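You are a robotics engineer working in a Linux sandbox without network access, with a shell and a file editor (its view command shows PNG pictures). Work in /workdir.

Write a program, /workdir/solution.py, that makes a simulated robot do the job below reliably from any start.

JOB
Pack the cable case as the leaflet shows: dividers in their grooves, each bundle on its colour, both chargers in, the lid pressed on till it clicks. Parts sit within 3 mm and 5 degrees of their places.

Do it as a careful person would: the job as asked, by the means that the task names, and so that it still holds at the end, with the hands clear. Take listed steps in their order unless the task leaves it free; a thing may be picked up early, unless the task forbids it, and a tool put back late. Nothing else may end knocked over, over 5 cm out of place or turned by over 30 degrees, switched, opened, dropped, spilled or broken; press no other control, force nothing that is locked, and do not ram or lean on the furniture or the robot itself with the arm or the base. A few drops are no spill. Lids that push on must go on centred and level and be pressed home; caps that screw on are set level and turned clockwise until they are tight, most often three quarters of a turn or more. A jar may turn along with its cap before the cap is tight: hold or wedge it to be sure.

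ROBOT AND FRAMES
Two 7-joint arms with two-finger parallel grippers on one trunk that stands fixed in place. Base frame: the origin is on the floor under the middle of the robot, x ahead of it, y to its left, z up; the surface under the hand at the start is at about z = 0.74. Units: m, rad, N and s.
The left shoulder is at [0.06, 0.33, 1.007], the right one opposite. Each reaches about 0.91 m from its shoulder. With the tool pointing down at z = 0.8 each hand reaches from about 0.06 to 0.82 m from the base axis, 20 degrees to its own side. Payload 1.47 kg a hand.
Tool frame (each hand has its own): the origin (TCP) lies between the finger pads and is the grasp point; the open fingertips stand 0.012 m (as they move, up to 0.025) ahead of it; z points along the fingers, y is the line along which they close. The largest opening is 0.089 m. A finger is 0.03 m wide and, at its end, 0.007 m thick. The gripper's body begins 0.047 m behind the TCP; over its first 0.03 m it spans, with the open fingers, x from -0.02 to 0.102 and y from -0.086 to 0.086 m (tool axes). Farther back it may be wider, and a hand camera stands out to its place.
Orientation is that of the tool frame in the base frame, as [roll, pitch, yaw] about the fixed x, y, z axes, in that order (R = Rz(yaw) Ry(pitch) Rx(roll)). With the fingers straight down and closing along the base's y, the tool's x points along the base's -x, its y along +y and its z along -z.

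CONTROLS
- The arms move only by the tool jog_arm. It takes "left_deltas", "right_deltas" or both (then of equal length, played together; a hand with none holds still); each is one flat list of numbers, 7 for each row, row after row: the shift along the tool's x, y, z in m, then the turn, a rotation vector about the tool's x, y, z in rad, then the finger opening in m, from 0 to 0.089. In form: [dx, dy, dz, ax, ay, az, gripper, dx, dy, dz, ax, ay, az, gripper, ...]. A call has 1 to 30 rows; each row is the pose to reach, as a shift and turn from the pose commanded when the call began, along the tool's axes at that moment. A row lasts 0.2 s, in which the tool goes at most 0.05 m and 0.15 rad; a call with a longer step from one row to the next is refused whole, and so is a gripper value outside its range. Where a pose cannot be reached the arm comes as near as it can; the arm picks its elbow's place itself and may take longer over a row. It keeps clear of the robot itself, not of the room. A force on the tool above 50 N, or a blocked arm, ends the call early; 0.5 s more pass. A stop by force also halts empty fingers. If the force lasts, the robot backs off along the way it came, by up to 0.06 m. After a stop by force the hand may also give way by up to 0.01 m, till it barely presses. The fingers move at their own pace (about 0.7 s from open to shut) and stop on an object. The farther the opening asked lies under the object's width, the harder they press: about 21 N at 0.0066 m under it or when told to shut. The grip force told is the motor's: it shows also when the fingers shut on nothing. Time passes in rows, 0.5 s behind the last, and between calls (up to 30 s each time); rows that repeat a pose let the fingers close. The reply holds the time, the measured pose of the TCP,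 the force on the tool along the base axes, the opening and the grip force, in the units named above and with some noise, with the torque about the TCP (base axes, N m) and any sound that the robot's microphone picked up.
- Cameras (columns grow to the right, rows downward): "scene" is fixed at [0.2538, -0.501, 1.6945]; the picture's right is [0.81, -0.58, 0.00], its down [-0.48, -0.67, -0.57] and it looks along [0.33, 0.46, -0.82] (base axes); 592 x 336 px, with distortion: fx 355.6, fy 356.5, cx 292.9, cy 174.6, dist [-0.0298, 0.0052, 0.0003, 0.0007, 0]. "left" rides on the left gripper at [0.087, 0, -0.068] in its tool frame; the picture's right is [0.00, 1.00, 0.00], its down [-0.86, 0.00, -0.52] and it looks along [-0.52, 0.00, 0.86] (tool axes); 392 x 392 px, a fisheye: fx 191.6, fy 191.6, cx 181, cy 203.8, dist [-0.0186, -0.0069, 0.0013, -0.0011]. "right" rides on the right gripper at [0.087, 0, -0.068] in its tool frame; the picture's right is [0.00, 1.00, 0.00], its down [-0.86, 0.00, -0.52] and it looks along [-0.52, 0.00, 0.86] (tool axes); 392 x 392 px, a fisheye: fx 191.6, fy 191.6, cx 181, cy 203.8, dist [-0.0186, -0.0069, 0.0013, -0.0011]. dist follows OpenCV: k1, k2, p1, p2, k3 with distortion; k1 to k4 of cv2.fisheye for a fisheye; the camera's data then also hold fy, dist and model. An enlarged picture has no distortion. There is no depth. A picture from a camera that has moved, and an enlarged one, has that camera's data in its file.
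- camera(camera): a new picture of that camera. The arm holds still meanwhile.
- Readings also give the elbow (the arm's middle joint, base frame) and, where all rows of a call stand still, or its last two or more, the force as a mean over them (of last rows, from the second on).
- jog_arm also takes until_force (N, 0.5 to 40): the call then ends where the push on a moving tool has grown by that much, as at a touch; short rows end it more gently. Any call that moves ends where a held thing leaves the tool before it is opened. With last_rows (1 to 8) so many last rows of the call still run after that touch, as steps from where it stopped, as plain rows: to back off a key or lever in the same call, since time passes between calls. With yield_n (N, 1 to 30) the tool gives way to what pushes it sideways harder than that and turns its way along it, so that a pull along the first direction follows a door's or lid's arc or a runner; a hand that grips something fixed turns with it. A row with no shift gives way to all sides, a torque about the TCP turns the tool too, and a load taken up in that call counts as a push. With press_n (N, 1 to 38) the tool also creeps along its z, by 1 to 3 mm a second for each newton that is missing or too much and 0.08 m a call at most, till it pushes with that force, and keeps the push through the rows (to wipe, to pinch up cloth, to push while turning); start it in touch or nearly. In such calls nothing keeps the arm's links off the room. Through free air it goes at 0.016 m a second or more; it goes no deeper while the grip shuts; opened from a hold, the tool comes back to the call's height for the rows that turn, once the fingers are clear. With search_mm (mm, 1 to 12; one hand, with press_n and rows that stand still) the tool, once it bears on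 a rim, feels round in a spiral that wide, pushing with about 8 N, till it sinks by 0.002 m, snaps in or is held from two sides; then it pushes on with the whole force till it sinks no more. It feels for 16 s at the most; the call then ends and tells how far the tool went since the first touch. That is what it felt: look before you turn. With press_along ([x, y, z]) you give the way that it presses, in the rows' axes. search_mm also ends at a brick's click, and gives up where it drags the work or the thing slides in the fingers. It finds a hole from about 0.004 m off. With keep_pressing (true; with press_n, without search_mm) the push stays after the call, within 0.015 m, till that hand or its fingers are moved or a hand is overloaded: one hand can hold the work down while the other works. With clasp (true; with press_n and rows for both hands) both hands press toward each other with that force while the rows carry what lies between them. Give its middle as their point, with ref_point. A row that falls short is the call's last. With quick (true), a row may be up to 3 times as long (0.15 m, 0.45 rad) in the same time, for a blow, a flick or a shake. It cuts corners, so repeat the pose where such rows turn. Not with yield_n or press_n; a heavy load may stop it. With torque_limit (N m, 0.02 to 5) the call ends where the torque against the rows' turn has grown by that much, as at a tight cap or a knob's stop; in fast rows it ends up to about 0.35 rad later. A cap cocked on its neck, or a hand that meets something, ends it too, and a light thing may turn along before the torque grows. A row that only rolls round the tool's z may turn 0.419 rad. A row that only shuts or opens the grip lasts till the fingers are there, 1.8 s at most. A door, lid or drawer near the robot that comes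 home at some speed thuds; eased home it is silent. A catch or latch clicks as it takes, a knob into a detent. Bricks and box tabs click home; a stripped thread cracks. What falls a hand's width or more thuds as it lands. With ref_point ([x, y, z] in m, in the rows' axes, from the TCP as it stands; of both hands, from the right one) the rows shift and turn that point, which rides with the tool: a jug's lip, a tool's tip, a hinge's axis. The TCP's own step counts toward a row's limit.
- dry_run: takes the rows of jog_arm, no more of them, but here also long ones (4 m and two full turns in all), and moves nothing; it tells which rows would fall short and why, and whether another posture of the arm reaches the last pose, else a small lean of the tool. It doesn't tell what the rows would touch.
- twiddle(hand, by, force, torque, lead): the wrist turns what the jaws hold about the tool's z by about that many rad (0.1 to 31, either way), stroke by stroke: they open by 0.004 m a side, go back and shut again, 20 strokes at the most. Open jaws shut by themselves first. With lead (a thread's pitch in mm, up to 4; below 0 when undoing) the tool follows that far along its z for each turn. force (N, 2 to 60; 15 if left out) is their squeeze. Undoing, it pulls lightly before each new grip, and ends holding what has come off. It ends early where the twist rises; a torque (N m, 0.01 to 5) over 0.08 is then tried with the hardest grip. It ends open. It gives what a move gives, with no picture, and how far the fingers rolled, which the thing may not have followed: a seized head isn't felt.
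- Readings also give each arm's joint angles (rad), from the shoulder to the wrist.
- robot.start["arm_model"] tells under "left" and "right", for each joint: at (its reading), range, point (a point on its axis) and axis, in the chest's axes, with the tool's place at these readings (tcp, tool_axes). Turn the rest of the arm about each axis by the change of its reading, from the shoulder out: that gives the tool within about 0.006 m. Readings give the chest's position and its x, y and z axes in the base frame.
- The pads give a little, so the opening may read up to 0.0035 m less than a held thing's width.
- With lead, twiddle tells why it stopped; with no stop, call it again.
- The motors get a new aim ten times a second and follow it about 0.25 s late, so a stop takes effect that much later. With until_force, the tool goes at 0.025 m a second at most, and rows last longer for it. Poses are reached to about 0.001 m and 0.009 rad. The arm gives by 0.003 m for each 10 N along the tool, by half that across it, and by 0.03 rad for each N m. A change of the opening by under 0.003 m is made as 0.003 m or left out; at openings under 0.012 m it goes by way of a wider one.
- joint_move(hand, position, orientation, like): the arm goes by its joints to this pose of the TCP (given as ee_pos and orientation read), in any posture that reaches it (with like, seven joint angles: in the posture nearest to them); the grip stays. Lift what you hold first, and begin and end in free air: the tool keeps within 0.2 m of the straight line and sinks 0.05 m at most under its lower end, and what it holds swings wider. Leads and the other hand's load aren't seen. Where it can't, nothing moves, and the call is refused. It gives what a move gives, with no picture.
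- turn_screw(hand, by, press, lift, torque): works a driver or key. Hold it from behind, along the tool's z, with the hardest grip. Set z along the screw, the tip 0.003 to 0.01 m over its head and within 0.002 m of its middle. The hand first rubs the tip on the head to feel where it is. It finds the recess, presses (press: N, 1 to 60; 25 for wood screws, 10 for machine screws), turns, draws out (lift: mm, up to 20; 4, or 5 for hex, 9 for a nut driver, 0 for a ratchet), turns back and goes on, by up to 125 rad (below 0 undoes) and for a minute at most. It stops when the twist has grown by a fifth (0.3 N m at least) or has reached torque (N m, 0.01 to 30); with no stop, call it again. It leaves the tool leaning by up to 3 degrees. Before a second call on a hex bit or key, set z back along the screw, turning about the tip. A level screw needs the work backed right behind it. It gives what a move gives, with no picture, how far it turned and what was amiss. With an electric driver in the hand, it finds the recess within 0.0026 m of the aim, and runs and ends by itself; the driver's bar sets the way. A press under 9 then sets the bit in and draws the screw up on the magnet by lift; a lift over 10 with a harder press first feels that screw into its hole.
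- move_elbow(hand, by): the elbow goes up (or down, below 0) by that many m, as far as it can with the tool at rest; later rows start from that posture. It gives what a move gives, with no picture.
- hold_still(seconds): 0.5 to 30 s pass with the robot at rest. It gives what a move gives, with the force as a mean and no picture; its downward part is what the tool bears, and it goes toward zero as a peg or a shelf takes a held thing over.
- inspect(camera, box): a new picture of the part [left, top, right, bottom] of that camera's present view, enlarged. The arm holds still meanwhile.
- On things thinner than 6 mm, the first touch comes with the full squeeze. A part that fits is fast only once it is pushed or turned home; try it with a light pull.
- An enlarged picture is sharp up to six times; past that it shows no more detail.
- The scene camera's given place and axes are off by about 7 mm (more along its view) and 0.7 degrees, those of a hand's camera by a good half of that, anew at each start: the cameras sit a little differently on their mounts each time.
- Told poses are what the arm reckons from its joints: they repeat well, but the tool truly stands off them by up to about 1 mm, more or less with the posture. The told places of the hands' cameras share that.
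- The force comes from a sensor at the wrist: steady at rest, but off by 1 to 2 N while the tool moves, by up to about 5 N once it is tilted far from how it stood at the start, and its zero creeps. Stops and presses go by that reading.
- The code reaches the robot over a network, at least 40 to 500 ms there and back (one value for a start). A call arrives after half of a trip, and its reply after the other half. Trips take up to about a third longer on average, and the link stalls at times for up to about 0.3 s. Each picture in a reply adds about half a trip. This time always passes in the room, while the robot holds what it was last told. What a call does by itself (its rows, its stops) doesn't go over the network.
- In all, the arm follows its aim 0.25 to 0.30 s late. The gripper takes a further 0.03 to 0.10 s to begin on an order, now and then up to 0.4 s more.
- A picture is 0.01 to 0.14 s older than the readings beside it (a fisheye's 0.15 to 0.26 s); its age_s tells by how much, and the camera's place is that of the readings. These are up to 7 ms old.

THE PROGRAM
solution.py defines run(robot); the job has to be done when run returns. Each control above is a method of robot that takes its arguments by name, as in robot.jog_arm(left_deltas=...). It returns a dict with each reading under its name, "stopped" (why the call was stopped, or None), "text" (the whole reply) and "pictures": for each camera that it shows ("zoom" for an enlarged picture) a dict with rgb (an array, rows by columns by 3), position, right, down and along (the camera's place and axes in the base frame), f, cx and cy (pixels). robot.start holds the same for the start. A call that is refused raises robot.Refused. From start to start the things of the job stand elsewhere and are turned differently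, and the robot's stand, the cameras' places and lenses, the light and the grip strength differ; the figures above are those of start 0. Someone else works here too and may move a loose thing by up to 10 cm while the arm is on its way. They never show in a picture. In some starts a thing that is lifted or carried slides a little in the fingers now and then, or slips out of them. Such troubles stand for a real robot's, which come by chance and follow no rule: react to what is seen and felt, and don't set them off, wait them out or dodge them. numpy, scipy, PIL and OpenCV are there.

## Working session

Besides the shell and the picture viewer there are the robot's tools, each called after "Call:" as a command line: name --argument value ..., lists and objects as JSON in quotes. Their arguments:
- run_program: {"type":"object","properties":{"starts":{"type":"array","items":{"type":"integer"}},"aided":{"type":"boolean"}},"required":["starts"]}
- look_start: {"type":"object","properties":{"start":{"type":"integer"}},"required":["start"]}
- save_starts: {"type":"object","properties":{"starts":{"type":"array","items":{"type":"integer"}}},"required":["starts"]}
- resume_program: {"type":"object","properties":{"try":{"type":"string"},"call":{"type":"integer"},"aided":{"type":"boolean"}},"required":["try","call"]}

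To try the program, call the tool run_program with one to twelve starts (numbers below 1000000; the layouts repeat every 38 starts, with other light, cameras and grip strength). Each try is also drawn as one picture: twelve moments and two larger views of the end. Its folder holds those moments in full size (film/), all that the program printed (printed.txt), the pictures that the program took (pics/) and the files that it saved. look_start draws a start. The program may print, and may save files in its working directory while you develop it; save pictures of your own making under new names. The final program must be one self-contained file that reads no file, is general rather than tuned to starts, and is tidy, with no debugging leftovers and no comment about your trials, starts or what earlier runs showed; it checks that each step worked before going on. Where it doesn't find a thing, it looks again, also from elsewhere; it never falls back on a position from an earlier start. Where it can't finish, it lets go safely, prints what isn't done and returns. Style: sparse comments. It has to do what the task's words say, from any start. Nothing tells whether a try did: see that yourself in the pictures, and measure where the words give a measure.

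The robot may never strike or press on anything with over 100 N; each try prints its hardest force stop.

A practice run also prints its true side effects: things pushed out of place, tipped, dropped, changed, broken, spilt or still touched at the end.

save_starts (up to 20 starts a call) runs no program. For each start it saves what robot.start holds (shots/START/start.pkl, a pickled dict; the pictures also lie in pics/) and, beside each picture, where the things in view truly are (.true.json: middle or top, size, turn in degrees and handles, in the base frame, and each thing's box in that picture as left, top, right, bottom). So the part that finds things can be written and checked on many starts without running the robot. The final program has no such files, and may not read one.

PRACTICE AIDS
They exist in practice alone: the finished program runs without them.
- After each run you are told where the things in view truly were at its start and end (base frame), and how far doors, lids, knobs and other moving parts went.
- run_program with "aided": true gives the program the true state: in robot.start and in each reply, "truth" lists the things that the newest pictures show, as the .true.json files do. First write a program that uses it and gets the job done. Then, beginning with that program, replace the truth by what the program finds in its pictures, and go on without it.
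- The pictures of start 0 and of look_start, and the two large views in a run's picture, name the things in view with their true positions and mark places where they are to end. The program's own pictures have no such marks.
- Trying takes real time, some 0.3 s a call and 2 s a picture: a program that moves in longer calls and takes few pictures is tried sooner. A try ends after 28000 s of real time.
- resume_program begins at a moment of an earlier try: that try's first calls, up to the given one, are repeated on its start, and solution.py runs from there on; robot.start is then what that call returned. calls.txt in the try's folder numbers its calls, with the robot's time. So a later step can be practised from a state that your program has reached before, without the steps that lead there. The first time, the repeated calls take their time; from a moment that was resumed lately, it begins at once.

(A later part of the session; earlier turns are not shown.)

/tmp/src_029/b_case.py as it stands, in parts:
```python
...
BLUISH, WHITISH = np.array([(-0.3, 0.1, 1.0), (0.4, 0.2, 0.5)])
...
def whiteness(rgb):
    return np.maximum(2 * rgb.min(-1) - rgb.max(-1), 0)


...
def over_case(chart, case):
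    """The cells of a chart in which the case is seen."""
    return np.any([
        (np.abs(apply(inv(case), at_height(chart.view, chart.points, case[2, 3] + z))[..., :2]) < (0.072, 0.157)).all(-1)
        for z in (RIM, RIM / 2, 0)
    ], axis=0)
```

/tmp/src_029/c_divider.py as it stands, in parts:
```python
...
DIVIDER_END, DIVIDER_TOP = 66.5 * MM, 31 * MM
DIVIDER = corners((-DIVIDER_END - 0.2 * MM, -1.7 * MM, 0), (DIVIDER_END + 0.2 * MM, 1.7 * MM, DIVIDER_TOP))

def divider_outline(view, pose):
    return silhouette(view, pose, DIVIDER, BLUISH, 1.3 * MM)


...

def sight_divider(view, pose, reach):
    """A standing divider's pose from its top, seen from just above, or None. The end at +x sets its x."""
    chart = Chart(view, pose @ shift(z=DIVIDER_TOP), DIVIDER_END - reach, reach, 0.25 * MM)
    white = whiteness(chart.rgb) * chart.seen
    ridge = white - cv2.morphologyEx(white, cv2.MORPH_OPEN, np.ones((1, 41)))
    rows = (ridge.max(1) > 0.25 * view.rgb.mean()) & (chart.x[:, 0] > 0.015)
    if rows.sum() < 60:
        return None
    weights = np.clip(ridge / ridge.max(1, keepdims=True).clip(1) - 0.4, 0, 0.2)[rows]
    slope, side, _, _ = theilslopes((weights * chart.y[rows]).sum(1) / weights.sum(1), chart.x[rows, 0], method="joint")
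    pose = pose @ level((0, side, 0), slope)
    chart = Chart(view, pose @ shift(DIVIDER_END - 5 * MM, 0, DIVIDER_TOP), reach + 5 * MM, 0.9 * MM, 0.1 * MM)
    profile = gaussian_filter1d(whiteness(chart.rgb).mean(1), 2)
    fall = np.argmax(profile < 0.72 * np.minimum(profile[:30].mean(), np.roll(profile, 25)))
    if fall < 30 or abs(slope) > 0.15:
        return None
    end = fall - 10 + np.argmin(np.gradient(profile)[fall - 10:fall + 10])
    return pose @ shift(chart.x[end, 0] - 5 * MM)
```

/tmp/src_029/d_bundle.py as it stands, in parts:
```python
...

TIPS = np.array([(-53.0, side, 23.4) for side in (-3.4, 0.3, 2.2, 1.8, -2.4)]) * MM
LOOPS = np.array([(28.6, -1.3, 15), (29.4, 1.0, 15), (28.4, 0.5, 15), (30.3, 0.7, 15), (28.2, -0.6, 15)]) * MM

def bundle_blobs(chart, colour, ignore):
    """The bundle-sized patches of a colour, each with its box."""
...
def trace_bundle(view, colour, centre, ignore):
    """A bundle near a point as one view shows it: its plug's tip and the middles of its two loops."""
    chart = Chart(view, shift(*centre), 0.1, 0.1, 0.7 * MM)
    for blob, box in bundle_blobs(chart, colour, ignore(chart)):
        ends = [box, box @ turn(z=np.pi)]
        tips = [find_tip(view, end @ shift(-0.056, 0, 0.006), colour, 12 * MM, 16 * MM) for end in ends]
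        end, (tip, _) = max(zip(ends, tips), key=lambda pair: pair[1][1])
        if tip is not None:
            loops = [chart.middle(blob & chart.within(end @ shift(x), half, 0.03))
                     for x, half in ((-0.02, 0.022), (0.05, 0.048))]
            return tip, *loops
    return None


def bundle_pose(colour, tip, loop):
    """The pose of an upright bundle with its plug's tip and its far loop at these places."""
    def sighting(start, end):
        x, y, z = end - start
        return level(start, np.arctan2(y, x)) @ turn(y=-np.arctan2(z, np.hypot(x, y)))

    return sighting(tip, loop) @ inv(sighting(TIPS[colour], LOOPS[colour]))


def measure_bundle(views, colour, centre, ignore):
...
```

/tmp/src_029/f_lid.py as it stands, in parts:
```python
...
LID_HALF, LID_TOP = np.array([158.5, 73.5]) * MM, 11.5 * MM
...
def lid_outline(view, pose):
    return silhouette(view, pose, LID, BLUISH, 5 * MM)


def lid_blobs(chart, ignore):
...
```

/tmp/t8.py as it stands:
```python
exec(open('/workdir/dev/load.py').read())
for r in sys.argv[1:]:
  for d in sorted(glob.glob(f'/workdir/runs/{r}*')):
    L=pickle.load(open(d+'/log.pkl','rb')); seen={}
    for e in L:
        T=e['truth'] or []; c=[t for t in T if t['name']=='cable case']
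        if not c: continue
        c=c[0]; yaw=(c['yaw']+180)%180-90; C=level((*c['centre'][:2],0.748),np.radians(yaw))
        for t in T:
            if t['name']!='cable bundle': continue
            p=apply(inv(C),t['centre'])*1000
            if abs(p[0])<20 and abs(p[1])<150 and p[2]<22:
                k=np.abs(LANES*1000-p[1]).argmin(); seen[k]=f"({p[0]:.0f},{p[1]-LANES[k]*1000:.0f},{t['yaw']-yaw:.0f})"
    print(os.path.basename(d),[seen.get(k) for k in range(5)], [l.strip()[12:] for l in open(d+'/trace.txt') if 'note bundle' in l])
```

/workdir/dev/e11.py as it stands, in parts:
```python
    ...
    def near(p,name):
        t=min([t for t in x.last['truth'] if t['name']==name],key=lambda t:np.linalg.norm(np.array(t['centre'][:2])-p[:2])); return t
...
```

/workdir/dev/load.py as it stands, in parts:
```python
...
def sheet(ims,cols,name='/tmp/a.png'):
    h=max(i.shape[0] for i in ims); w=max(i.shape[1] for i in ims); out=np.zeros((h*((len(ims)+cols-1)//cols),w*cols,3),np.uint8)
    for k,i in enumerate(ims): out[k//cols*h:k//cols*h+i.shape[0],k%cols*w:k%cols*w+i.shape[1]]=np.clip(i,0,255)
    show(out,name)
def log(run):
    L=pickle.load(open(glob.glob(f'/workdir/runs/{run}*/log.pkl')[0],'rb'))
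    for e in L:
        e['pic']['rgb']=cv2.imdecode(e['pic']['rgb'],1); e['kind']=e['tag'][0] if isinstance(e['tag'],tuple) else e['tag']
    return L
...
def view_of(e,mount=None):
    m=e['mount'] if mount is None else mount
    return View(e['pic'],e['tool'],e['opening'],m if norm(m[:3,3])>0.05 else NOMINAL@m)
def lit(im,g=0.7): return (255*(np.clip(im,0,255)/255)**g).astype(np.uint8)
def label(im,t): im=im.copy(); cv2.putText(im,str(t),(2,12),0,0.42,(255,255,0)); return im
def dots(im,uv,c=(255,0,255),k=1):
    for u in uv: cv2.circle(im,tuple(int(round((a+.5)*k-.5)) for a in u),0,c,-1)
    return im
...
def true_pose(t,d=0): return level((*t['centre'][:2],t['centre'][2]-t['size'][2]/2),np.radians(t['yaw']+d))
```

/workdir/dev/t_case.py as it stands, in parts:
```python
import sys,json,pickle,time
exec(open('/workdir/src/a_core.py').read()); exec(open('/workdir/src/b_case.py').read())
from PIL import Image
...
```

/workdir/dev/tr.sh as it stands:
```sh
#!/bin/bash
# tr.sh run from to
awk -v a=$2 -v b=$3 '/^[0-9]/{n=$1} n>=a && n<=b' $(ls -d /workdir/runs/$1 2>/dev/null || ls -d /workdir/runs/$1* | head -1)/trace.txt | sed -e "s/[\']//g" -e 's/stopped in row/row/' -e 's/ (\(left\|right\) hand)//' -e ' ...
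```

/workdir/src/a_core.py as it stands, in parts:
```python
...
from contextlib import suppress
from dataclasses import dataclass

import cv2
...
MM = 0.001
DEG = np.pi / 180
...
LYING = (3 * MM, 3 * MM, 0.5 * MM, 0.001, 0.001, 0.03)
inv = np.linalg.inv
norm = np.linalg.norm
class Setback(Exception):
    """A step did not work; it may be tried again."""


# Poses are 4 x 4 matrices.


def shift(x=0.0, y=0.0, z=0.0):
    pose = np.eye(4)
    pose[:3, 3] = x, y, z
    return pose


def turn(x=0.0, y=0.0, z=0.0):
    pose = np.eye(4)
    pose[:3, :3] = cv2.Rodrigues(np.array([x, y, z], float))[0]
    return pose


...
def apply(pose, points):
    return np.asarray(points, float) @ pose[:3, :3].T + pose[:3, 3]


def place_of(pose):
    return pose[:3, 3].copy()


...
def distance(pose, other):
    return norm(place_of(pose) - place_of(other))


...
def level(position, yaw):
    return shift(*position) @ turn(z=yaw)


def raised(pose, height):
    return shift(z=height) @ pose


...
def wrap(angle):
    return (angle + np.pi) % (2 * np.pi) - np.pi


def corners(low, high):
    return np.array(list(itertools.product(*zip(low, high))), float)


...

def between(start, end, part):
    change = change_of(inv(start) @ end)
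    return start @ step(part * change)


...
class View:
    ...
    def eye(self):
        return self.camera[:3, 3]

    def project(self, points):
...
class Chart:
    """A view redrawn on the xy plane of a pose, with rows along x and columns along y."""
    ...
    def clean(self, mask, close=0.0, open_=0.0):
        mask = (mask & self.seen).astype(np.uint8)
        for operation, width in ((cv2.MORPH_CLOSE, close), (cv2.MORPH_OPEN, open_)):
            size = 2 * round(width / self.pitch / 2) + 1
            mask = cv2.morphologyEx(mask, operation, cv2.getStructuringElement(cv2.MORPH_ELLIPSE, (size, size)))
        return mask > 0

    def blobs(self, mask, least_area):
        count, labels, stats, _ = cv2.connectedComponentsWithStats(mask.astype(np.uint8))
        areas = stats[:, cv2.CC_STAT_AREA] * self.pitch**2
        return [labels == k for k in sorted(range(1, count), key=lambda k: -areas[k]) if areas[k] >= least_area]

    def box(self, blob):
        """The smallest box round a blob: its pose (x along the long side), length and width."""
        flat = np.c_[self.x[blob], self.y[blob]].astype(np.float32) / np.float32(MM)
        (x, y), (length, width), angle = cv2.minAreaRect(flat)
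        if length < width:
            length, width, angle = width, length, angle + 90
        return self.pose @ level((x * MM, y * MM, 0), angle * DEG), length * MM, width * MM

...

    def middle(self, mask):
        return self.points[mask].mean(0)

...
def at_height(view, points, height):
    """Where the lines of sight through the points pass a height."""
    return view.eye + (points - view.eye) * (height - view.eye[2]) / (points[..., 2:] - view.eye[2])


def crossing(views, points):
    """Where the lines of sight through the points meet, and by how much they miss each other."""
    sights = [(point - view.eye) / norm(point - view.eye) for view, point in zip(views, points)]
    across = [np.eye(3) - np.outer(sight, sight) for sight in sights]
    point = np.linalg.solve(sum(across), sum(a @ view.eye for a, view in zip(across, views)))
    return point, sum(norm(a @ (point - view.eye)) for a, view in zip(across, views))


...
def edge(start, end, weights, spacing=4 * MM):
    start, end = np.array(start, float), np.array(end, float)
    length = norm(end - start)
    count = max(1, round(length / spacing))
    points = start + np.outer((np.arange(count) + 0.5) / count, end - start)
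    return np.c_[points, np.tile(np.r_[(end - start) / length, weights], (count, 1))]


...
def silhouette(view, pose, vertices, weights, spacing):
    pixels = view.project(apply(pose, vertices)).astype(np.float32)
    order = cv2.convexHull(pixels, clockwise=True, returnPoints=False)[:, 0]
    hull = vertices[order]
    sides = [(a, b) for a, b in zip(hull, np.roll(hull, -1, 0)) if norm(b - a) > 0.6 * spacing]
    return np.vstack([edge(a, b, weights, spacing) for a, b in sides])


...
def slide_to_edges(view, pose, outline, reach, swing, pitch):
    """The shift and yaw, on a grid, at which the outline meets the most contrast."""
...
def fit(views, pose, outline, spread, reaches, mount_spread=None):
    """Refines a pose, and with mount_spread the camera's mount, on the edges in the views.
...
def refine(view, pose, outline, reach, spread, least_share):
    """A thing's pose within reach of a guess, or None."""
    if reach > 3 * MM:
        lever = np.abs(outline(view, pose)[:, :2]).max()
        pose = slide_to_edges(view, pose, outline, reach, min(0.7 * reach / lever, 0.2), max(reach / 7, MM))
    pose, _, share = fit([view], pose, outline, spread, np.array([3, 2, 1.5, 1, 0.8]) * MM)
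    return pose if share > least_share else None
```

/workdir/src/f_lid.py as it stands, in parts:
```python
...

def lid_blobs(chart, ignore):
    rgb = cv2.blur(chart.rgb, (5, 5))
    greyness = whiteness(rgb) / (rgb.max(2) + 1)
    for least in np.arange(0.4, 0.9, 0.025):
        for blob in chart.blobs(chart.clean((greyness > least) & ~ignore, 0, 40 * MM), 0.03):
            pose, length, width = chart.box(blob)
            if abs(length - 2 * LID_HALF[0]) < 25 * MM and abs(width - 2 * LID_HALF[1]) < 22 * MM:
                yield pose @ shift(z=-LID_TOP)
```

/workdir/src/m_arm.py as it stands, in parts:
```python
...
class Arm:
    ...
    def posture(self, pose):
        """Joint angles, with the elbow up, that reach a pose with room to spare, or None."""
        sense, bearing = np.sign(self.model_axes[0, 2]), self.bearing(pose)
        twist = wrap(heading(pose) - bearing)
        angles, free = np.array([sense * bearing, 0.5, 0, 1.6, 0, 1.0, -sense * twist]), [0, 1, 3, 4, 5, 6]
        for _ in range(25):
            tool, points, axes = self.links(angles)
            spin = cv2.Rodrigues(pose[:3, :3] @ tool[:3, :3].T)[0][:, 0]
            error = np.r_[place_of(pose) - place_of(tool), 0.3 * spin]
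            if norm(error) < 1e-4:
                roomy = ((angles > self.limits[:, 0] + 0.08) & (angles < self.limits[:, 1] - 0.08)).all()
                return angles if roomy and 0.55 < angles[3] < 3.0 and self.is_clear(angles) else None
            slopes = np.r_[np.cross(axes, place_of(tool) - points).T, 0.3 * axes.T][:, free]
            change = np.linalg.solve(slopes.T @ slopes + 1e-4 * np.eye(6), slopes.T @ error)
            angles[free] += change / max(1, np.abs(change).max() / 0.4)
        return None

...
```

```bash
cd /workdir && dev/tr.sh 030_start3 58 74; echo; dev/tr.sh 030_start6 82 99; echo; dev/tr.sh 030_start11 82 100; dev/tr.sh 030_start11 134 140
```

```text
58 t95.5 move.play right [ -34.8 -290.9 89.7] F[-0.1, 0.4, 0.6] el-0.34,-0.0 op0.0028 g23.4 | divider [ 3.5 0.1 27.3] yaw -90.0 tilt 0
59 t96.6 move.play right [ -35.6 -290.8 96.7] F[-0.5, 0.4, 0.6] el-0.34,-0.0 op0.0028 g23.2 | divider [ 3.5 -0.1 27.3] yaw -90.0 tilt 0
60 t101.4 glide.play right [-7.5 89.2 96.5] F[0.0, -0.1, 0.3] el-0.22,-0.0 op0.0028 g23.1 | divider [ 4.9 1.4 27.7] yaw -177.0 tilt 4
61 t102.4 glide.play right [ -7.4 102.4 95.9] F[-0.4, 0.1, 0.1] el-0.21,-0.0 op0.0028 g23.1 | divider [ 5.1 1.2 28.1] yaw -180.0 tilt 5
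62 t103.4 move.play right [ -7.3 102.5 94.8] F[-0.3, 0.2, 0.1] el-0.21,-0.0 op0.0028 g23.1 | divider [ 4.1 1.3 27.8] yaw -180.0 tilt 5
65 t105.1 move.play right [ -9.1 103.5 86.2] F[-0.1, 0.1, 0.2] el-0.21,-0.0 op0.0028 g23.0 | divider [ 4.6 0.8 28.3] yaw -180.0 tilt 5
66 t107.3 probe.feel right [ -9. 103.5 77.7] F[-0.2, 0.0, 0.1] el-0.20,-0.0 op0.0028 g23.3 | divider [ 4.7 0.5 27.8] yaw 180.0 tilt 5 | probe 1
67 t108.2 set_divider.insert_divider right [ -8.8 103. 76.4] F[-0.1, -0.1, 0.2] el-0.20,-0.0 op0.0028 g23.2 | divider [ 4.8 1. 27.7] yaw 180.0 tilt 3
68 t109.8 insert_divider.feel right [-11.1 103.9 72. ] F[-0.6, -0.2, 0.3] el-0.20,-0.1 op0.0028 g22.6 | divider [ 5.4 0.9 28.2] yaw 180.0 tilt 0
69 t112.2 insert_divider.feel right [-11.3 103.3 49.4] F[-0.4, -0.1, 0.3] el-0.19,-0.1 op0.0028 g22.9 | divider [ 4.9 1.3 27.4] yaw 180.0 tilt 0
70 t114.0 insert_divider.feel right [-10.7 103.9 45.4] F[-2.0, -1.6, 5.5] el-0.19,-0.1 op0.0028 g23.0 | divider [ 4.9 0.9 28.5] yaw 180.0 tilt 0
71 t115.4 release.grip right [-10.9 103.8 45.3] F[-0.4, 0.0, 0.3] el-0.19,-0.1 op0.014 g0.1 | divider [ 5.2 0.8 28.4] yaw 180.0 tilt 0
72 t117.2 move.play right [-11.3 104. 92.2] F[-0.2, -0.1, 0.3] el-0.21,-0.1 op0.014 g0.0 
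74 t118.3 move.play left [-212.9 390. 232.2] F[-0.3, 0.2, 0.2] el0.33,0.0 op0.0 g19.3 


82 t159.1 take.feel right [ 37.4 -290.5 44. ] F[0.0, 0.3, 0.2] el-0.32,0.1 op0.016 g0.0 
83 t160.4 take.grip right [ 37.4 -290.8 43.8] F[0.1, 0.4, 0.5] el-0.32,0.1 op0.0029 g20.3 
84 t162.8 move.play right [ 37. -291.2 89.1] F[-0.2, 0.2, 0.0] el-0.32,0.1 op0.0029 g19.7 | divider [ 3.3 -0.2 26.8] yaw -90.0 tilt 0
85 t164.1 move.play right [ 37.1 -291. 96.3] F[-0.2, 0.5, -0.3] el-0.33,0.1 op0.0029 g19.8 | divider [ 4. -0.3 27.2] yaw -90.0 tilt 0
86 t169.0 glide.play right [-6.8 56.5 96.7] F[0.3, 0.3, -0.1] el-0.15,-0.3 op0.0029 g19.8 | divider [ 4.2 0.6 26.8] yaw -180.0 tilt 4
87 t170.3 move.play right [-7.1 56.6 94.7] F[0.2, 0.1, 0.3] el-0.15,-0.3 op0.0029 g19.7 | divider [ 4.4 0.7 26.9] yaw -180.0 tilt 4
90 t173.4 move.play right [-8.9 56.5 85.6] F[-0.5, 0.2, 0.2] el-0.15,-0.3 op0.0029 g20.0 | divider [ 3.3 0.5 29.6] yaw 180.0 tilt 5
91 t175.9 probe.feel right [-8.4 56.8 77.2] F[-0.1, 0.4, 0.4] el-0.14,-0.3 op0.0029 g20.2 | divider [ 3.6 -0.2 30.3] yaw 180.0 tilt 5 | probe 1
92 t177.1 set_divider.insert_divider right [-8. 56.8 76.4] F[-0.4, 0.4, 0.1] el-0.14,-0.3 op0.0029 g20.0 | divider [ 3. -0.1 29.5] yaw 180.0 tilt 4
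93 t179.0 insert_divider.feel right [-10.9 57.1 71.5] F[-0.2, 0.3, 0.4] el-0.14,-0.4 op0.0029 g20.5 | divider [ 2.9 0.2 30.2] yaw 180.0 tilt 1
94 t181.8 insert_divider.feel right [-10.4 57.4 49.1] F[-0.7, 0.5, 0.3] el-0.13,-0.3 op0.0029 g20.3 | divider [ 3.5 0.5 30. ] yaw 180.0 tilt 1
95 t183.9 insert_divider.feel right [-10.1 57.2 47.5] F[-0.2, 0.4, 0.7] el-0.14,-0.3 op0.0029 g20.4 row 6: TOUCH | divider [ 2.8 0.4 30.3] yaw 180.0 tilt 0
96 t185.9 move.play right [-10.8 56.9 95.8] F[-0.3, 0.2, 0.0] el-0.15,-0.4 op0.0029 g20.3 
97 t190.9 glide.play right [ 37.6 -290.8 95.9] F[-0.1, 0.3, -0.2] el-0.33,0.1 op0.0029 g20.2 
98 t192.5 move.play right [ 37.5 -290.7 74.1] F[-0.4, 0.6, 0.1] el-0.33,0.1 op0.0029 g19.8 
99 t195.6 recover.feel right [ 38.2 -290.6 58.7] F[-0.1, 0.8, 0.3] el-0.33,0.1 op0.0029 g20.3 row 11: TOUCH 


82 t128.9 take.feel right [ 1.1 -291.5 44.2] F[-0.1, -0.1, -0.2] el-0.36,0.1 op0.0161 g0.0 
83 t129.9 take.grip right [ 1.2 -291.4 44.1] F[0.4, 0.0, -0.2] el-0.36,0.1 op0.0029 g24.8 
84 t131.9 move.play right [ 1.9 -291.5 89.3] F[0.1, 0.0, -0.5] el-0.36,0.1 op0.0029 g25.1 | divider [ 4.4 0.2 27.2] yaw -90.0 tilt 0
85 t132.9 move.play right [ 1.7 -291.3 96.5] F[-0.1, -0.2, -0.3] el-0.36,0.1 op0.0029 g24.5 | divider [ 4.1 0.4 27.4] yaw -90.0 tilt 0
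86 t137.6 glide.play right [-7. 56.5 96.3] F[-0.1, -0.4, -0.2] el-0.20,-0.2 op0.0029 g24.8 | divider [ 4.2 -0.5 27.4] yaw 180.0 tilt 5
87 t138.6 move.play right [-7.3 56.5 95.4] F[-0.1, -0.4, -0.4] el-0.20,-0.2 op0.0029 g25.1 | divider [ 3.5 -0.5 27.3] yaw 180.0 tilt 5
90 t140.4 move.play right [-8.6 57.3 85.7] F[0.1, -0.2, -0.2] el-0.20,-0.2 op0.0029 g25.1 | divider [ 3.1 0.1 27.5] yaw 180.0 tilt 5
91 t142.6 probe.feel right [-8.2 57.1 77.6] F[0.1, -0.1, -0.1] el-0.20,-0.2 op0.0029 g24.8 | divider [ 3.7 -0.2 27.6] yaw 180.0 tilt 5 | probe 1
92 t143.5 set_divider.insert_divider right [-8. 56.7 75.5] F[-0.6, -0.1, 0.0] el-0.20,-0.2 op0.0029 g24.9 | divider [ 4. -0.5 27.7] yaw 180.0 tilt 4
93 t145.1 insert_divider.feel right [-10.3 57. 71.8] F[0.0, -0.3, -0.3] el-0.20,-0.3 op0.0029 g25.1 | divider [ 3.9 -0.2 27.5] yaw 180.0 tilt 0
94 t147.5 insert_divider.feel right [-10.4 57.6 51.1] F[-1.3, -0.8, 2.7] el-0.19,-0.3 op0.0029 g24.5 | divider [ 2.6 0.4 31.7] yaw 180.0 tilt 1
95 t149.3 insert_divider.feel right [-9.7 57.4 50. ] F[-0.2, -0.3, 1.5] el-0.19,-0.3 op0.0029 g25.2 row 6: TOUCH | divider [ 2.8 0.2 31.7] yaw 180.0 tilt 1
96 t150.9 move.play right [-10.5 56.6 96.8] F[-0.1, -0.2, -0.3] el-0.20,-0.3 op0.0029 g24.4 
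97 t155.6 glide.play right [ 1.9 -290.8 96.9] F[0.2, -0.1, -0.4] el-0.36,0.1 op0.0029 g24.7 
98 t156.8 move.play right [ 2.7 -291. 74.8] F[-0.2, -0.1, -0.3] el-0.36,0.1 op0.0029 g25.1 
99 t160.5 recover.feel right [ 2.7 -290.7 49.2] F[0.0, 0.0, 0.3] el-0.36,0.1 op0.0029 g24.4 row 16: TOUCH 
100 t161.6 recover.grip right [ 2.7 -290.8 49.1] F[0.2, -0.1, -0.1] el-0.36,0.1 op0.0161 g0.0 

134 t211.2 move.play right [ 72.9 -290.6 69.2] F[0.3, -0.1, 0.0] el-0.36,0.0 op0.0161 g0.2 
135 t214.0 take.feel right [ 73. -290.3 44.2] F[0.3, 0.0, -0.1] el-0.36,0.0 op0.0161 g0.1 
136 t215.0 take.grip right [ 73.2 -290.3 44.2] F[1.1, 0.1, 0.1] el-0.36,0.0 op0.0029 g24.7 
137 t217.0 move.play right [ 74. -290.8 89.2] F[0.3, -0.1, -0.4] el-0.36,0.0 op0.0029 g24.8 | divider [ 4. 0.2 26.9] yaw -90.0 tilt 0
138 t218.1 move.play right [ 73.3 -290.5 96.4] F[0.4, 0.0, -0.4] el-0.36,0.0 op0.0029 g24.5 | divider [ 4.6 -0.1 27.3] yaw -90.0 tilt 0
139 t219.8 glide.play right [ 56.2 -227.1 96.4] F[0.2, 0.0, 0.0] el-0.33,0.0 op0.0 g22.8 row 6: the held thing left the tool | divider [-41.6 11.9 75.4] yaw -90.0 tilt 90
```

```bash
cd /workdir && dev/tr.sh 030_start2 499 552 | cut -c1-170; dev/tr.sh 030_start6 540 552 | cut -c1-170; grep -h "note lane" runs/030*/trace.txt | awk '{printf "%s %s %s| ", $3,$4,$5} END{print ""}' | tr -d '['; python3 /tmp/t8.py 030 | cut -d']' -f1
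```

```text
500 t882.4 move.play right [159.5 -38.7 96.2] F[-0.1, -0.6, -2.6] el-0.24,0.0 op0.016 g28.0 | lid [-17.7 0. 23. ] yaw -90.0 tilt 0
501 t885.3 glide.play right [ 0.3 -4.2 101.7] F[-0.1, -0.4, -2.8] el-0.25,0.1 op0.016 g27.3 | lid [-18. -0.1 23.5] yaw -90.0 tilt 0
502 t886.6 move.play right [ 0.3 -4.2 102.2] F[-0.2, -0.2, -2.7] el-0.25,0.1 op0.016 g28.1 | lid [-17.9 -0.1 23. ] yaw -90.0 tilt 1
504 t889.1 move.play right [-4.8 -0.4 88.1] F[-0.1, -0.6, -2.5] el-0.24,0.1 op0.016 g28.3 | lid [-18.4 0.4 23.1] yaw -90.0 tilt 4
505 t891.8 probe.feel right [-5.1 -0.1 82.1] F[-0.1, -0.1, -1.7] el-0.24,0.1 op0.016 g28.1 row 8: TOUCH | lid [-17.8 -0.3 23.1] yaw -90.0 tilt 3
506 t893.3 move.play right [-6.4 0.3 88. ] F[-0.2, -0.2, -2.6] el-0.25,0.1 op0.016 g27.9 | lid [-18.2 -0.1 23. ] yaw -90.0 tilt 3
507 t895.8 probe.feel right [-6.1 0.9 81.2] F[-0.3, -1.0, -0.2] el-0.24,0.1 op0.016 g27.9 | lid [-18. -0.3 23.1] yaw -90.0 tilt 3 | probe 2
508 t897.3 move.play right [-1.3 -4.2 80.3] F[-0.9, -0.8, -0.5] el-0.25,0.1 op0.016 g27.9 | lid [-18.9 0. 23.1] yaw -90.0 tilt 3
509 t899.5 probe.feel right [ 0.6 -4.6 76.5] F[-0.2, -0.1, -0.2] el-0.25,0.1 op0.016 g27.6 row 7: TOUCH | lid [-18.5 0.2 23.3] yaw -90.0 tilt 0
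510 t900.9 move.play right [-0.3 -5.7 79.9] F[-0.5, -0.3, -2.7] el-0.25,0.1 op0.016 g27.4 | lid [-18.1 -0.5 22.9] yaw -90.0 tilt 1
511 t903.1 probe.feel right [ 1.7 -5.7 76.8] F[-0.2, -0.3, -0.8] el-0.25,0.1 op0.016 g27.5 row 7: TOUCH | lid [-18.4 0.2 23.7] yaw -90.0 tilt 0
512 t904.4 move.play right [ 0.4 -6. 80. ] F[-0.5, -0.4, -2.7] el-0.25,0.1 op0.016 g28.1 | lid [-18. -0.2 22.9] yaw -90.0 tilt 2
513 t906.6 probe.feel right [ 2.2 -7. 76.6] F[-0.2, -0.2, -0.7] el-0.25,0.1 op0.016 g27.9 row 7: TOUCH | lid [-18.2 0.7 23.5] yaw -90.0 tilt 0
514 t908.0 move.play right [-0. -6.3 79.5] F[-0.5, -0.6, -2.5] el-0.25,0.1 op0.016 g28.0 | lid [-17.9 0.2 23.4] yaw -90.0 tilt 1
515 t909.4 move.play right [ 0.3 -6.4 96.4] F[-0.4, -0.7, -2.6] el-0.25,0.1 op0.016 g27.7 
516 t912.4 glide.play right [157.3 -39.1 95.4] F[-0.5, -0.5, -2.7] el-0.24,0.1 op0.016 g28.1 
517 t913.9 move.play right [157.6 -38.4 70.6] F[-0.3, -0.4, -2.5] el-0.24,0.1 op0.016 g28.1 
518 t918.0 recover.feel right [158. -38.3 41.8] F[-0.5, -0.4, -1.3] el-0.24,0.1 op0.016 g27.9 
519 t919.5 recover.grip right [157.8 -38.5 41. ] F[-0.3, -0.4, -0.6] el-0.24,0.1 op0.0337 g0.1 
520 t920.9 move.play left [-219.8 338.6 233. ] F[-0.2, -0.1, 0.1] el0.33,-0.0 op0.0 g21.3 
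521 t924.2 move.play right [158. -38.8 117.1] F[-0.2, -0.5, -1.1] el-0.24,0.1 op0.0337 g0.1 
522 t926.8 travel.swing right [ 87. -30.9 180.9] F[-0.1, -0.4, -0.5] el-0.25,-0.0 op0.0337 g0.2 
523 t928.6 move.play right [ 87.1 -30.8 181.3] F[-0.1, -0.4, -0.7] el-0.25,-0.0 op0.0 g22.8 
525 t931.9 travel.swing right [157.4 -70. 117.4] F[-0.4, -0.1, -0.6] el-0.25,0.0 op0.0 g22.7 
526 t933.5 move.play right [157.4 -70. 81. ] F[-0.5, -0.6, -0.3] el-0.25,0.0 op0.034 g0.0 
528 t935.3 move.play right [157.6 -58.3 80.9] F[-0.3, -0.3, -0.7] el-0.25,0.0 op0.034 g0.0 
530 t937.3 move.play right [158.1 -58.1 66.3] F[-0.4, -0.6, -0.7] el-0.25,0.0 op0.034 g0.0 
531 t940.4 take.feel right [158.2 -58.1 41. ] F[-0.3, -0.4, -0.5] el-0.24,0.0 op0.034 g0.0 
532 t942.0 take.grip right [158.1 -58.1 41.2] F[-1.1, -0.7, -0.1] el-0.25,0.0 op0.016 g27.6 
533 t944.3 move.play right [158.1 -58.1 85.7] F[-0.4, -0.3, -2.8] el-0.25,0.0 op0.016 g27.3 | lid [ 1.4 0.4 26.9] yaw -90.0 tilt 0
534 t945.8 move.play right [157.7 -57.9 52.2] F[-0.4, -0.6, -2.5] el-0.25,0.1 op0.016 g27.9 | lid [ 1.2 -0.2 27.3] yaw -90.0 tilt 0
536 t948.1 move.play right [157.9 -58.2 96.3] F[-0.5, -0.5, -2.4] el-0.25,0.1 op0.016 g27.7 | lid [ 1.6 -0.3 26.5] yaw -90.0 tilt 0
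537 t951.2 glide.play right [ -0.4 -4.5 102. ] F[-0.2, -0.4, -2.5] el-0.25,0.1 op0.016 g27.5 | lid [ 0.7 -0.5 27. ] yaw -90.0 tilt 0
538 t952.6 move.play right [ -0.3 -4.4 101.9] F[-0.5, -0.5, -2.7] el-0.25,0.1 op0.016 g27.8 | lid [ 0.5 0. 26.9] yaw -90.0 tilt 1
540 t955.2 move.play right [-5.3 -1.2 88.2] F[-0.5, -0.6, -2.3] el-0.25,0.1 op0.016 g27.6 | lid [ 1. 0.6 26.3] yaw -90.0 tilt 4
541 t957.7 probe.feel right [-4.8 -0.8 79.3] F[-0.3, -0.5, -2.4] el-0.24,0.1 op0.016 g28.1 | lid [ 0.6 0.2 26.3] yaw -90.0 tilt 4 | probe 1
542 t959.2 move.play right [-1.9 -4.8 79.3] F[-0.9, -0.3, -2.7] el-0.24,0.1 op0.016 g28.0 | lid [ 0.6 0.1 26.3] yaw -90.0 tilt 4
543 t961.5 probe.feel right [ 1. -5.3 72.8] F[-0.6, -0.5, -2.0] el-0.25,0.1 op0.016 g27.7 | lid [ 0.7 0.5 26.9] yaw -90.0 tilt 1 | probe 1
544 t963.7 close_lid.feel right [ 1.5 -4.7 70.4] F[-6.0, -3.4, 13.7] el-0.24,0.1 op0.016 g27.8 | lid [ 1.2 0.2 26.5] yaw -90.0 tilt 0
545 t965.8 close_lid.feel right [ 3.8 -3.5 69. ] F[-8.3, -4.9, 23.6] el-0.24,0.1 op0.016 g28.5 [heard: snap] | lid [ 1. 0.7 26.1] yaw -90.0 tilt 0
546 t966.8 [_run_code, MAIN, close_lid] right [-0.1 -6.5 69.3] F[-0.4, -0.5, -7.5] el-0.25,0.1 op0.016 g28.0 | lid [ 0.9 0.7 26.4] yaw -90.0 tilt 0
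547 t969.0 release.grip right [ 1.3 -5.6 69.4] F[-0.4, -0.8, -0.4] el-0.24,0.1 op0.0337 g0.0 | lid [ 1.1 -0.7 26.5] yaw -90.0 tilt 0
548 t971.3 move.play right [ 1.2 -5.6 133. ] F[-0.5, -0.5, -0.7] el-0.26,0.1 op0.0337 g0.0 
549 t972.6 move.play left [-219.3 339.1 233. ] F[-0.2, 0.0, 0.1] el0.33,-0.0 op0.0 g21.4 
550 t975.0 travel.swing right [-216.7 -321.4 232.4] F[-0.9, -0.8, -0.5] el-0.33,0.0 op0.0337 g0.1 
551 t976.3 move.play right [-216.4 -321.3 232.5] F[-0.8, -0.7, -0.3] el-0.33,0.0 op0.0337 g0.1 

540 t993.7 move.play left [164.6 7.9 80.3] F[-1.1, -0.8, 0.2] el0.23,0.0 op0.0339 g0.1 
542 t995.7 move.play left [167.1 6.1 65.2] F[-0.9, -0.9, -0.1] el0.23,0.0 op0.0339 g0.2 
543 t998.8 take.feel left [166.9 6.2 40.4] F[-1.0, -0.7, 1.0] el0.23,0.0 op0.0339 g0.7 
544 t1000.4 take.grip left [167. 6.2 41.2] F[0.3, -1.4, 2.8] el0.23,0.0 op0.0176 g23.5 
545 t1002.7 move.play left [167.2 6.3 84.7] F[-0.9, -0.7, -1.8] el0.23,0.0 op0.0163 g23.1 | lid [ 0.4 0.4 27.5] yaw -91.0 tilt 6
546 t1004.1 move.play left [166.7 6.3 95.1] F[-0.8, -0.7, -1.7] el0.23,0.0 op0.0163 g22.6 | lid [ 0.3 -0. 27.9] yaw -91.0 tilt 6
547 t1006.4 glide.play left [158.5 114.7 95.9] F[-1.0, -0.8, -1.9] el0.28,0.0 op0.0163 g22.9 | lid [-0.3 0.3 27.6] yaw -91.0 tilt 6
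548 t1008.1 move.play left [158.2 114.8 60.2] F[-0.9, -0.8, -1.8] el0.28,0.0 op0.0163 g22.8 | lid [-0.2 0. 28. ] yaw -91.0 tilt 6
549 t1011.0 set_aside.feel left [158.1 114.4 49.1] F[-0.8, -0.7, -1.8] el0.28,0.0 op0.0163 g22.6 row 10: TOUCH | lid [ 0.5 0.9 27.8] yaw -91.0 tilt 6
550 t1012.4 release.grip left [158.2 114.3 49.4] F[-0.8, -0.7, 0.2] el0.28,0.0 op0.0336 g0.1 | lid [-1.2 0.2 36.2] yaw -91.0 tilt 0
551 t1014.5 move.play left [158.5 114. 99.2] F[-0.9, -0.8, 0.1] el0.28,0.0 op0.0336 g0.0 
552 t1016.0 move.play left [158.9 114.9 117.7] F[-1.1, -0.6, 0.4] el0.28,0.0 op0.0336 g0.1 
4 -0.05 0.52| 3  1.01| 2  1.12| 1  0.59| 0 0.72 0.96| 4 -0.02 0.87| 3  0.73| 2  0.51| 1  0.09| 0  0.23| 4  0.03| 3 -0.41 -0.77| 2  0.35| 1 -0.22 0.05| 0  0.58| 4 0.15 0.62| 3  0.09| 2  1.14| 1 -0.18 -0.01| 0 0.2 1.52| 4 -0.47 0.66| 3  0.49| 2  0.08| 1  0.58| 0 -0.56 1.2| 4 -0.16 0.59| 3 -0.18 -0.57| 2  0.5| 1  0.25| 0 -0.42 1.17| 
030_start1 ['(0,1,-1)', '(0,-0,0)', '(1,-0,1)', '(1,-1,-1)', '(1,-0,-1)'
030_start11 [None, None, None, None, None
030_start15 ['(-1,1,-1)', '(-1,-0,0)', '(-1,-1,1)', '(0,-0,1)', '(0,-0,-2)'
030_start2 ['(0,1,-1)', '(0,1,1)', '(0,-1,2)', '(0,-0,1)', '(1,1,-1)'
030_start27 ['(-2,2,-1)', '(-1,2,1)', '(0,-1,2)', '(-1,1,2)', '(0,2,-1)'
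030_start3 [None, None, None, None, None
030_start6 ['(-1,2,-1)', '(0,1,2)', '(-1,-0,2)', '(-0,1,1)', '(-1,1,-1)'
030_start8 ['(-1,2,-1)', '(0,1,1)', '(0,-1,1)', '(-1,-0,1)', '(0,1,-2)'
```

```bash
cd /workdir && cat > /tmp/t14.py <<'E'
exec(open('/workdir/dev/load.py').read())
ims=[]
for r in ('030_start2','030_start6'):
    L=log(r); E=[e for e in L if 'close_lid' in e['stack']][:4]
    for e in E:
        v=view_of(e); t=[t for t in e['truth'] if t['name']=='case lid'][0]; P=true_pose(t); im=cv2.resize(lit(e['pic']['rgb']),None,fx=1.25,fy=1.25)
        dots(im,v.project(apply(P,lid_outline(v,P)[:,:3])),k=1.25); ims.append(label(im[:400],f"{e['n']} {e['stack'][-3:]}"))
sheet(ims,4)
E
python3 /tmp/t14.py
```

```text
(no output)
```

View /tmp/a.png

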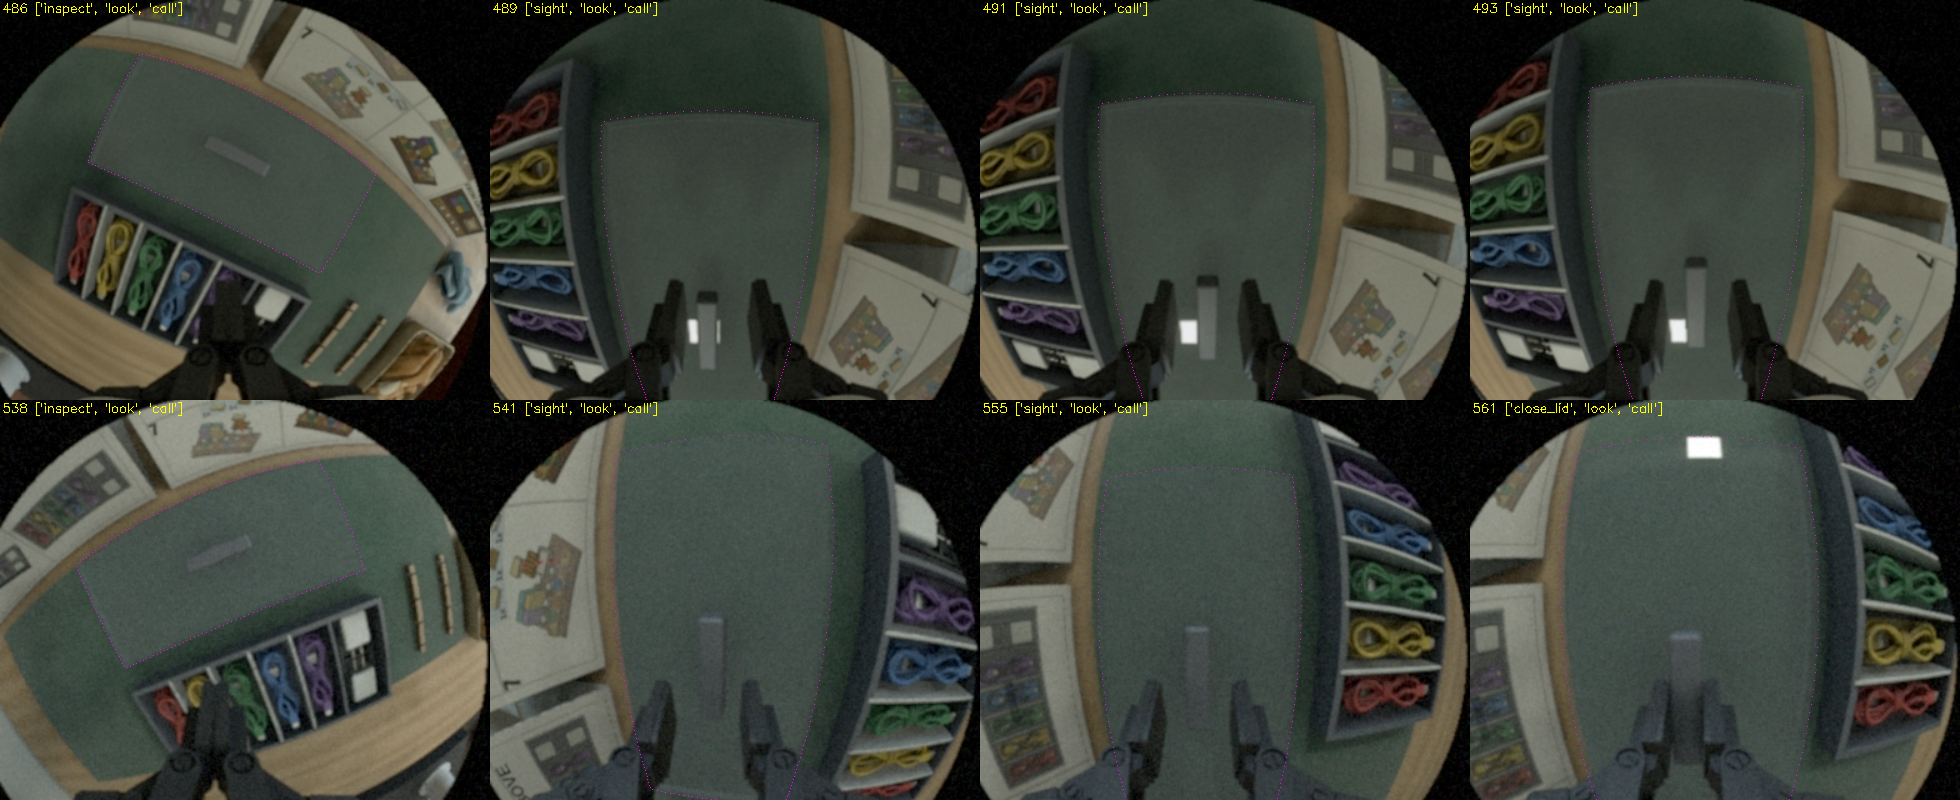

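```bash
cd /workdir && cp -r src /tmp/src_030 && python3 - <<'E'
def sub(f,a,b):
    s=open(f).read(); assert s.count(a)==1,(f,a,s.count(a)); open(f,'w').write(s.replace(a,b))
A,B,C,D,E_,F,M='src/a_core.py','src/b_case.py','src/c_divider.py','src/d_bundle.py','src/e_charger.py','src/f_lid.py','src/m_arm.py'
sub(A,"from dataclasses import dataclass\n","from dataclasses import dataclass\n")
sub(A,'''    """A step did not work; it may be tried again."""
''','''    """A step did not work; it may be tried again."""


class Blocked(Setback):
    """The fingers could not take a thing at the place they tried."""
''')
sub(A,'''    def middle(self, mask):''','''    def covered_by(self, points):
        """The cells in which a convex thing with these corners is seen."""
        flat = apply(inv(self.pose), at_height(self.view, points, self.pose[2, 3]))[:, 1::-1]
        cells = (flat - (self.y[0, 0], self.x[0, 0])) / self.pitch
        return cv2.fillConvexPoly(np.zeros(self.x.shape, np.uint8), cv2.convexHull(np.int32(cells.round())), 1) > 0

    def middle(self, mask):''')
sub(A,'''def between(start, end, part):''','''def sighting(start, end):
    """The pose at start whose x points at end and whose y is level."""
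    x, y, z = end - start
    return level(start, np.arctan2(y, x)) @ turn(y=-np.arctan2(z, np.hypot(x, y)))


def between(start, end, part):''')
sub(M,'''                roomy = (''','''                angles[6] = wrap(angles[6])
                roomy = (''')
s=open(C).read()
a=s.index("def divider_outline"); b=s.index("def sight_divider")
s=s[:a].rstrip()+'''
# Seen as a plate, its origin is its middle and z stands on its face. UPRIGHTS lead from there to either edge.
PLATE = corners(*np.outer((-1, 1), (DIVIDER_END + 0.2 * MM, DIVIDER_TOP / 2, 1.7 * MM)))
UPRIGHTS = [turn(x=way * np.pi / 2) @ shift(z=-DIVIDER_TOP / 2) for way in (1, -1)]


def plate_outline(view, pose):
    return silhouette(view, pose, PLATE, BLUISH, 2 * MM)


def divider_outline(view, pose):
    return silhouette(view, pose, DIVIDER, BLUISH, 1.3 * MM)


def divider_blobs(chart, ignore):
    """The boxes round the long white patches of a chart."""
    white = whiteness(chart.rgb) * (chart.seen & ~ignore)
    bright = cv2.dilate(white, np.ones((round(36 * MM / chart.pitch) | 1,) * 2))
    ridge = white - cv2.morphologyEx(white, cv2.MORPH_OPEN, np.ones((round(50 * MM / chart.pitch) | 1,) * 2))
    for blob in chart.blobs((white > 0.62 * bright) & (ridge > 0.5 * chart.view.rgb.mean()), 200e-6):
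        pose, length, width = chart.box(blob)
        if 108 * MM < length < 160 * MM and width < 48 * MM:
            yield pose, length, width


def standing_dividers(chart, ignore):
    """The poses of the standing dividers in a chart drawn at the height of their tops."""
    for pose, length, width in divider_blobs(chart, ignore):
        if 122 * MM < length < 150 * MM and width < 22 * MM:
            away = -np.sign(apply(inv(pose), chart.view.eye)[1])
            yield pose @ shift(0, away * max(width / 2 - 2.5 * MM, 0), -DIVIDER_TOP)


def measure_plate(views, centre, ignore):
    """The pose of a divider that stands or lies anyhow, as a plate facing up, from two views; or None."""
    ends = []
    for view in views:
        chart = Chart(view, shift(*centre), 0.11, 0.11, 0.8 * MM)
        blob = min(divider_blobs(chart, ignore(chart)), key=lambda blob: norm(place_of(blob[0]) - centre), default=None)
        if blob is None:
            return None
        ends.append(apply(blob[0], np.outer((-0.5, 0.5), (blob[1], 0, 0))))
    if np.diff(ends[0], axis=0)[0] @ np.diff(ends[1], axis=0)[0] < 0:
        ends[1] = ends[1][::-1]
    first, last = (crossing(views, points)[0] for points in zip(*ends))
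    middle = sighting(first, last) @ shift(norm(last - first) / 2)
    guesses = [middle @ turn(x=roll * DEG) for roll in (0, 25, -25, 50, -50, 90)]
    guesses += [raised(middle @ turn(x=roll * DEG), -0.012) for roll in (70, 90, 110)]
    spread, reaches = (4 * MM, 4 * MM, 4 * MM, 0.25, 0.06, 0.06), np.array([5, 4, 3, 2, 1.5, 1, 0.8]) * MM
    pose, _, share = max((fit(views, guess, plate_outline, spread, reaches) for guess in guesses), key=lambda r: r[2])
    return pose @ turn(x=np.pi * (pose[2, 2] < 0)) if share > 0.5 else None


'''+s[b:]
open(C,'w').write(s)

sub(D,"TIPS = np.array([(-53.0, side, 23.4) for side in (-3.4, 0.3, 2.2, 1.8, -2.4)]) * MM","TIPS = np.array([(-52.9, side, 23.4) for side in (-3.2, 0.5, 2.3, 1.7, -2.1)]) * MM")
sub(D,"[(28.6, -1.3, 15), (29.4, 1.0, 15), (28.4, 0.5, 15), (30.3, 0.7, 15), (28.2, -0.6, 15)]","[(28.9, -1.2, 15), (29.0, 0.7, 15), (28.7, 0.8, 15), (30.1, 0.4, 15), (28.1, -0.4, 15)]")
sub(D,"    for blob, box in bundle_blobs(chart, colour, ignore(chart)):\n","    for blob, box in sorted(bundle_blobs(chart, colour, ignore(chart)), key=lambda pair: distance(pair[1], chart.pose)):\n")
s=open(D).read(); a=s.index("def bundle_pose")
s=s[:a]+'''def bundle_pose(colour, tip, loop, guess=np.eye(4)):
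    """The pose of a bundle with its plug's tip and its far loop at these places, and the roll of the guess."""
    return sighting(tip, loop) @ inv(sighting(*apply(guess, [TIPS[colour], LOOPS[colour]]))) @ guess


def roll_of(pose):
    return np.arctan2(pose[2, 1], pose[2, 2])


def measure_bundle(views, colour, centre, ignore):
    """A bundle's pose from two views of a point near it, or None. Its roll is told in quarter turns."""
    traces = [trace_bundle(view, colour, centre, ignore) for view in views]
    if any(trace is None for trace in traces):
        return None
    (tip, miss), (near, _), (far, _) = (crossing(views, points) for points in zip(*traces))
    if miss > 2.5 * MM or abs(norm(far - tip) - 0.083) > 0.009:
        return None
    axis = level((near + far) / 2, np.arctan2(*(far - near)[1::-1]))
    _, side, rise = apply(inv(axis), tip) - (0, 0, near[2] - far[2])
    if rise > -2 * MM and abs(side) < max(rise, 0) + 6 * MM:
        return bundle_pose(colour, tip, far)
    return bundle_pose(colour, tip, far, turn(x=np.pi if -rise > abs(side) else -np.sign(side) * np.pi / 2))
'''
open(D,'w').write(s)

s=open(F).read(); a=s.index("def lid_blobs")
s=s[:a]+'''def lid_blobs(chart, ignore):
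    """The poses of the lid-sized grey patches of a chart, the best fitting first."""
    rgb, found = cv2.blur(chart.rgb, (5, 5)), []
    greyness = whiteness(rgb) / (rgb.max(2) + 1)
    for least in np.arange(0.4, 0.9, 0.025):
        for blob in chart.blobs(chart.clean((greyness > least) & ~ignore, 0, 40 * MM), 0.02):
            pose, length, width = chart.box(blob)
            if (misfit := norm((length, width) - 2 * LID_HALF)) < 0.06:
                found.append((misfit, pose @ shift(z=-LID_TOP)))
    for _, pose in sorted(found, key=lambda pair: pair[0])[:3]:
        pose = slide_to_edges(chart.view, pose, lid_outline, 0.045, 0.1, 4.5 * MM)
        if (pose := refine(chart.view, pose, lid_outline, 7 * MM, LYING, 0.55)) is not None:
            yield pose
'''
open(F,'w').write(s)
E
cat > /tmp/t15.py <<'E'
exec(open('/workdir/dev/load.py').read())
for d in sorted(glob.glob('/workdir/runs/0[23]*/log.pkl')):
    if d.split('/')[3][:3]<'025': continue
    L=pickle.load(open(d,'rb'))
    for e in L:
        st=e['stack']
        if 'close_lid' not in st or 'search' not in st or not e['truth']: continue
        t=[t for t in e['truth'] if t['name']=='case lid']
        if not t: continue
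        e['pic']['rgb']=cv2.imdecode(e['pic']['rgb'],1); v=view_of(e); P=true_pose(t[0]); C=e['case']
        ch=Chart(v,C@shift(0.01,0,LID_TOP),0.27,0.28,2*MM); x,y,_=np.moveaxis(apply(inv(C),ch.points),-1,0); t0=time.time()
        r=[(apply(inv(P),place_of(p))*1000).round(1)[:2] for p in lid_blobs(ch,over_case(ch,C)|(x>0.268))]
        print(d.split('/')[3],e['n'],*r,'%.1fs'%(time.time()-t0))
E
python3 /tmp/t15.py
```

```text
025_start5 352 [ 0.  -2.1] [ 0.1 -2.1] [ 0.1 -2.1] 0.6s
027_start14 563 [0.9 0.1] [0.9 0.1] [0.9 0.1] 0.6s
029_start27 460 [ 0.5 -8.7] [ 0.5 -8.7] 0.6s
029_start27 463 0.1s
029_start27 466 0.1s
029_start27 469 0.1s
029_start27 474 0.1s
029_start27 479 0.1s
029_start27 484 0.1s
029_start27 487 0.2s
029_start27 494 0.5s
029_start27 497 0.1s
029_start27 500 0.1s
029_start27 503 0.1s
029_start27 508 0.1s
029_start27 513 0.1s
029_start27 518 0.2s
029_start27 521 0.2s
029_start27 528 0.5s
029_start27 531 0.1s
029_start27 534 0.1s
029_start27 537 0.1s
029_start27 542 0.1s
029_start27 547 0.1s
029_start27 552 0.1s
029_start27 555 0.2s
029_start27 562 0.6s
029_start27 565 0.1s
029_start27 568 0.1s
029_start27 571 0.1s
029_start27 576 0.1s
029_start27 581 0.1s
029_start27 586 0.1s
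029_start27 589 0.2s
029_start6 470 [0.4 0.3] [0.4 0.4] [0.4 0.3] 0.5s
029_start6 482 [ 0.5 -0. ] [ 0.5 -0. ] [ 0.5 -0. ] 0.5s
029_start6 494 [ 0.7 -1.4] 0.5s
029_start6 511 [-0.1 -0.4] [-0.1 -0.4] [-0.1 -0.4] 0.5s
030_start1 437 [0.8 0.3] [0.8 0.3] [0.8 0.3] 0.5s
030_start15 521 [ 0.3 -0.2] [ 0.3 -0.2] [ 0.3 -0.2] 0.6s
030_start2 486 [ 1.3 -3.4] [ 1.3 -3.4] [ 1.4 -3.5] 0.6s
030_start2 524 [ 1.3 -0.8] [ 1.3 -0.8] 0.4s
030_start27 483 [ 0.2 -0.5] [ 0.2 -0.5] [ 0.2 -0.5] 0.6s
030_start6 538 0.5s
030_start8 467 [0.1 0.5] [0.1 0.5] [0.1 0.5] 0.5s
```

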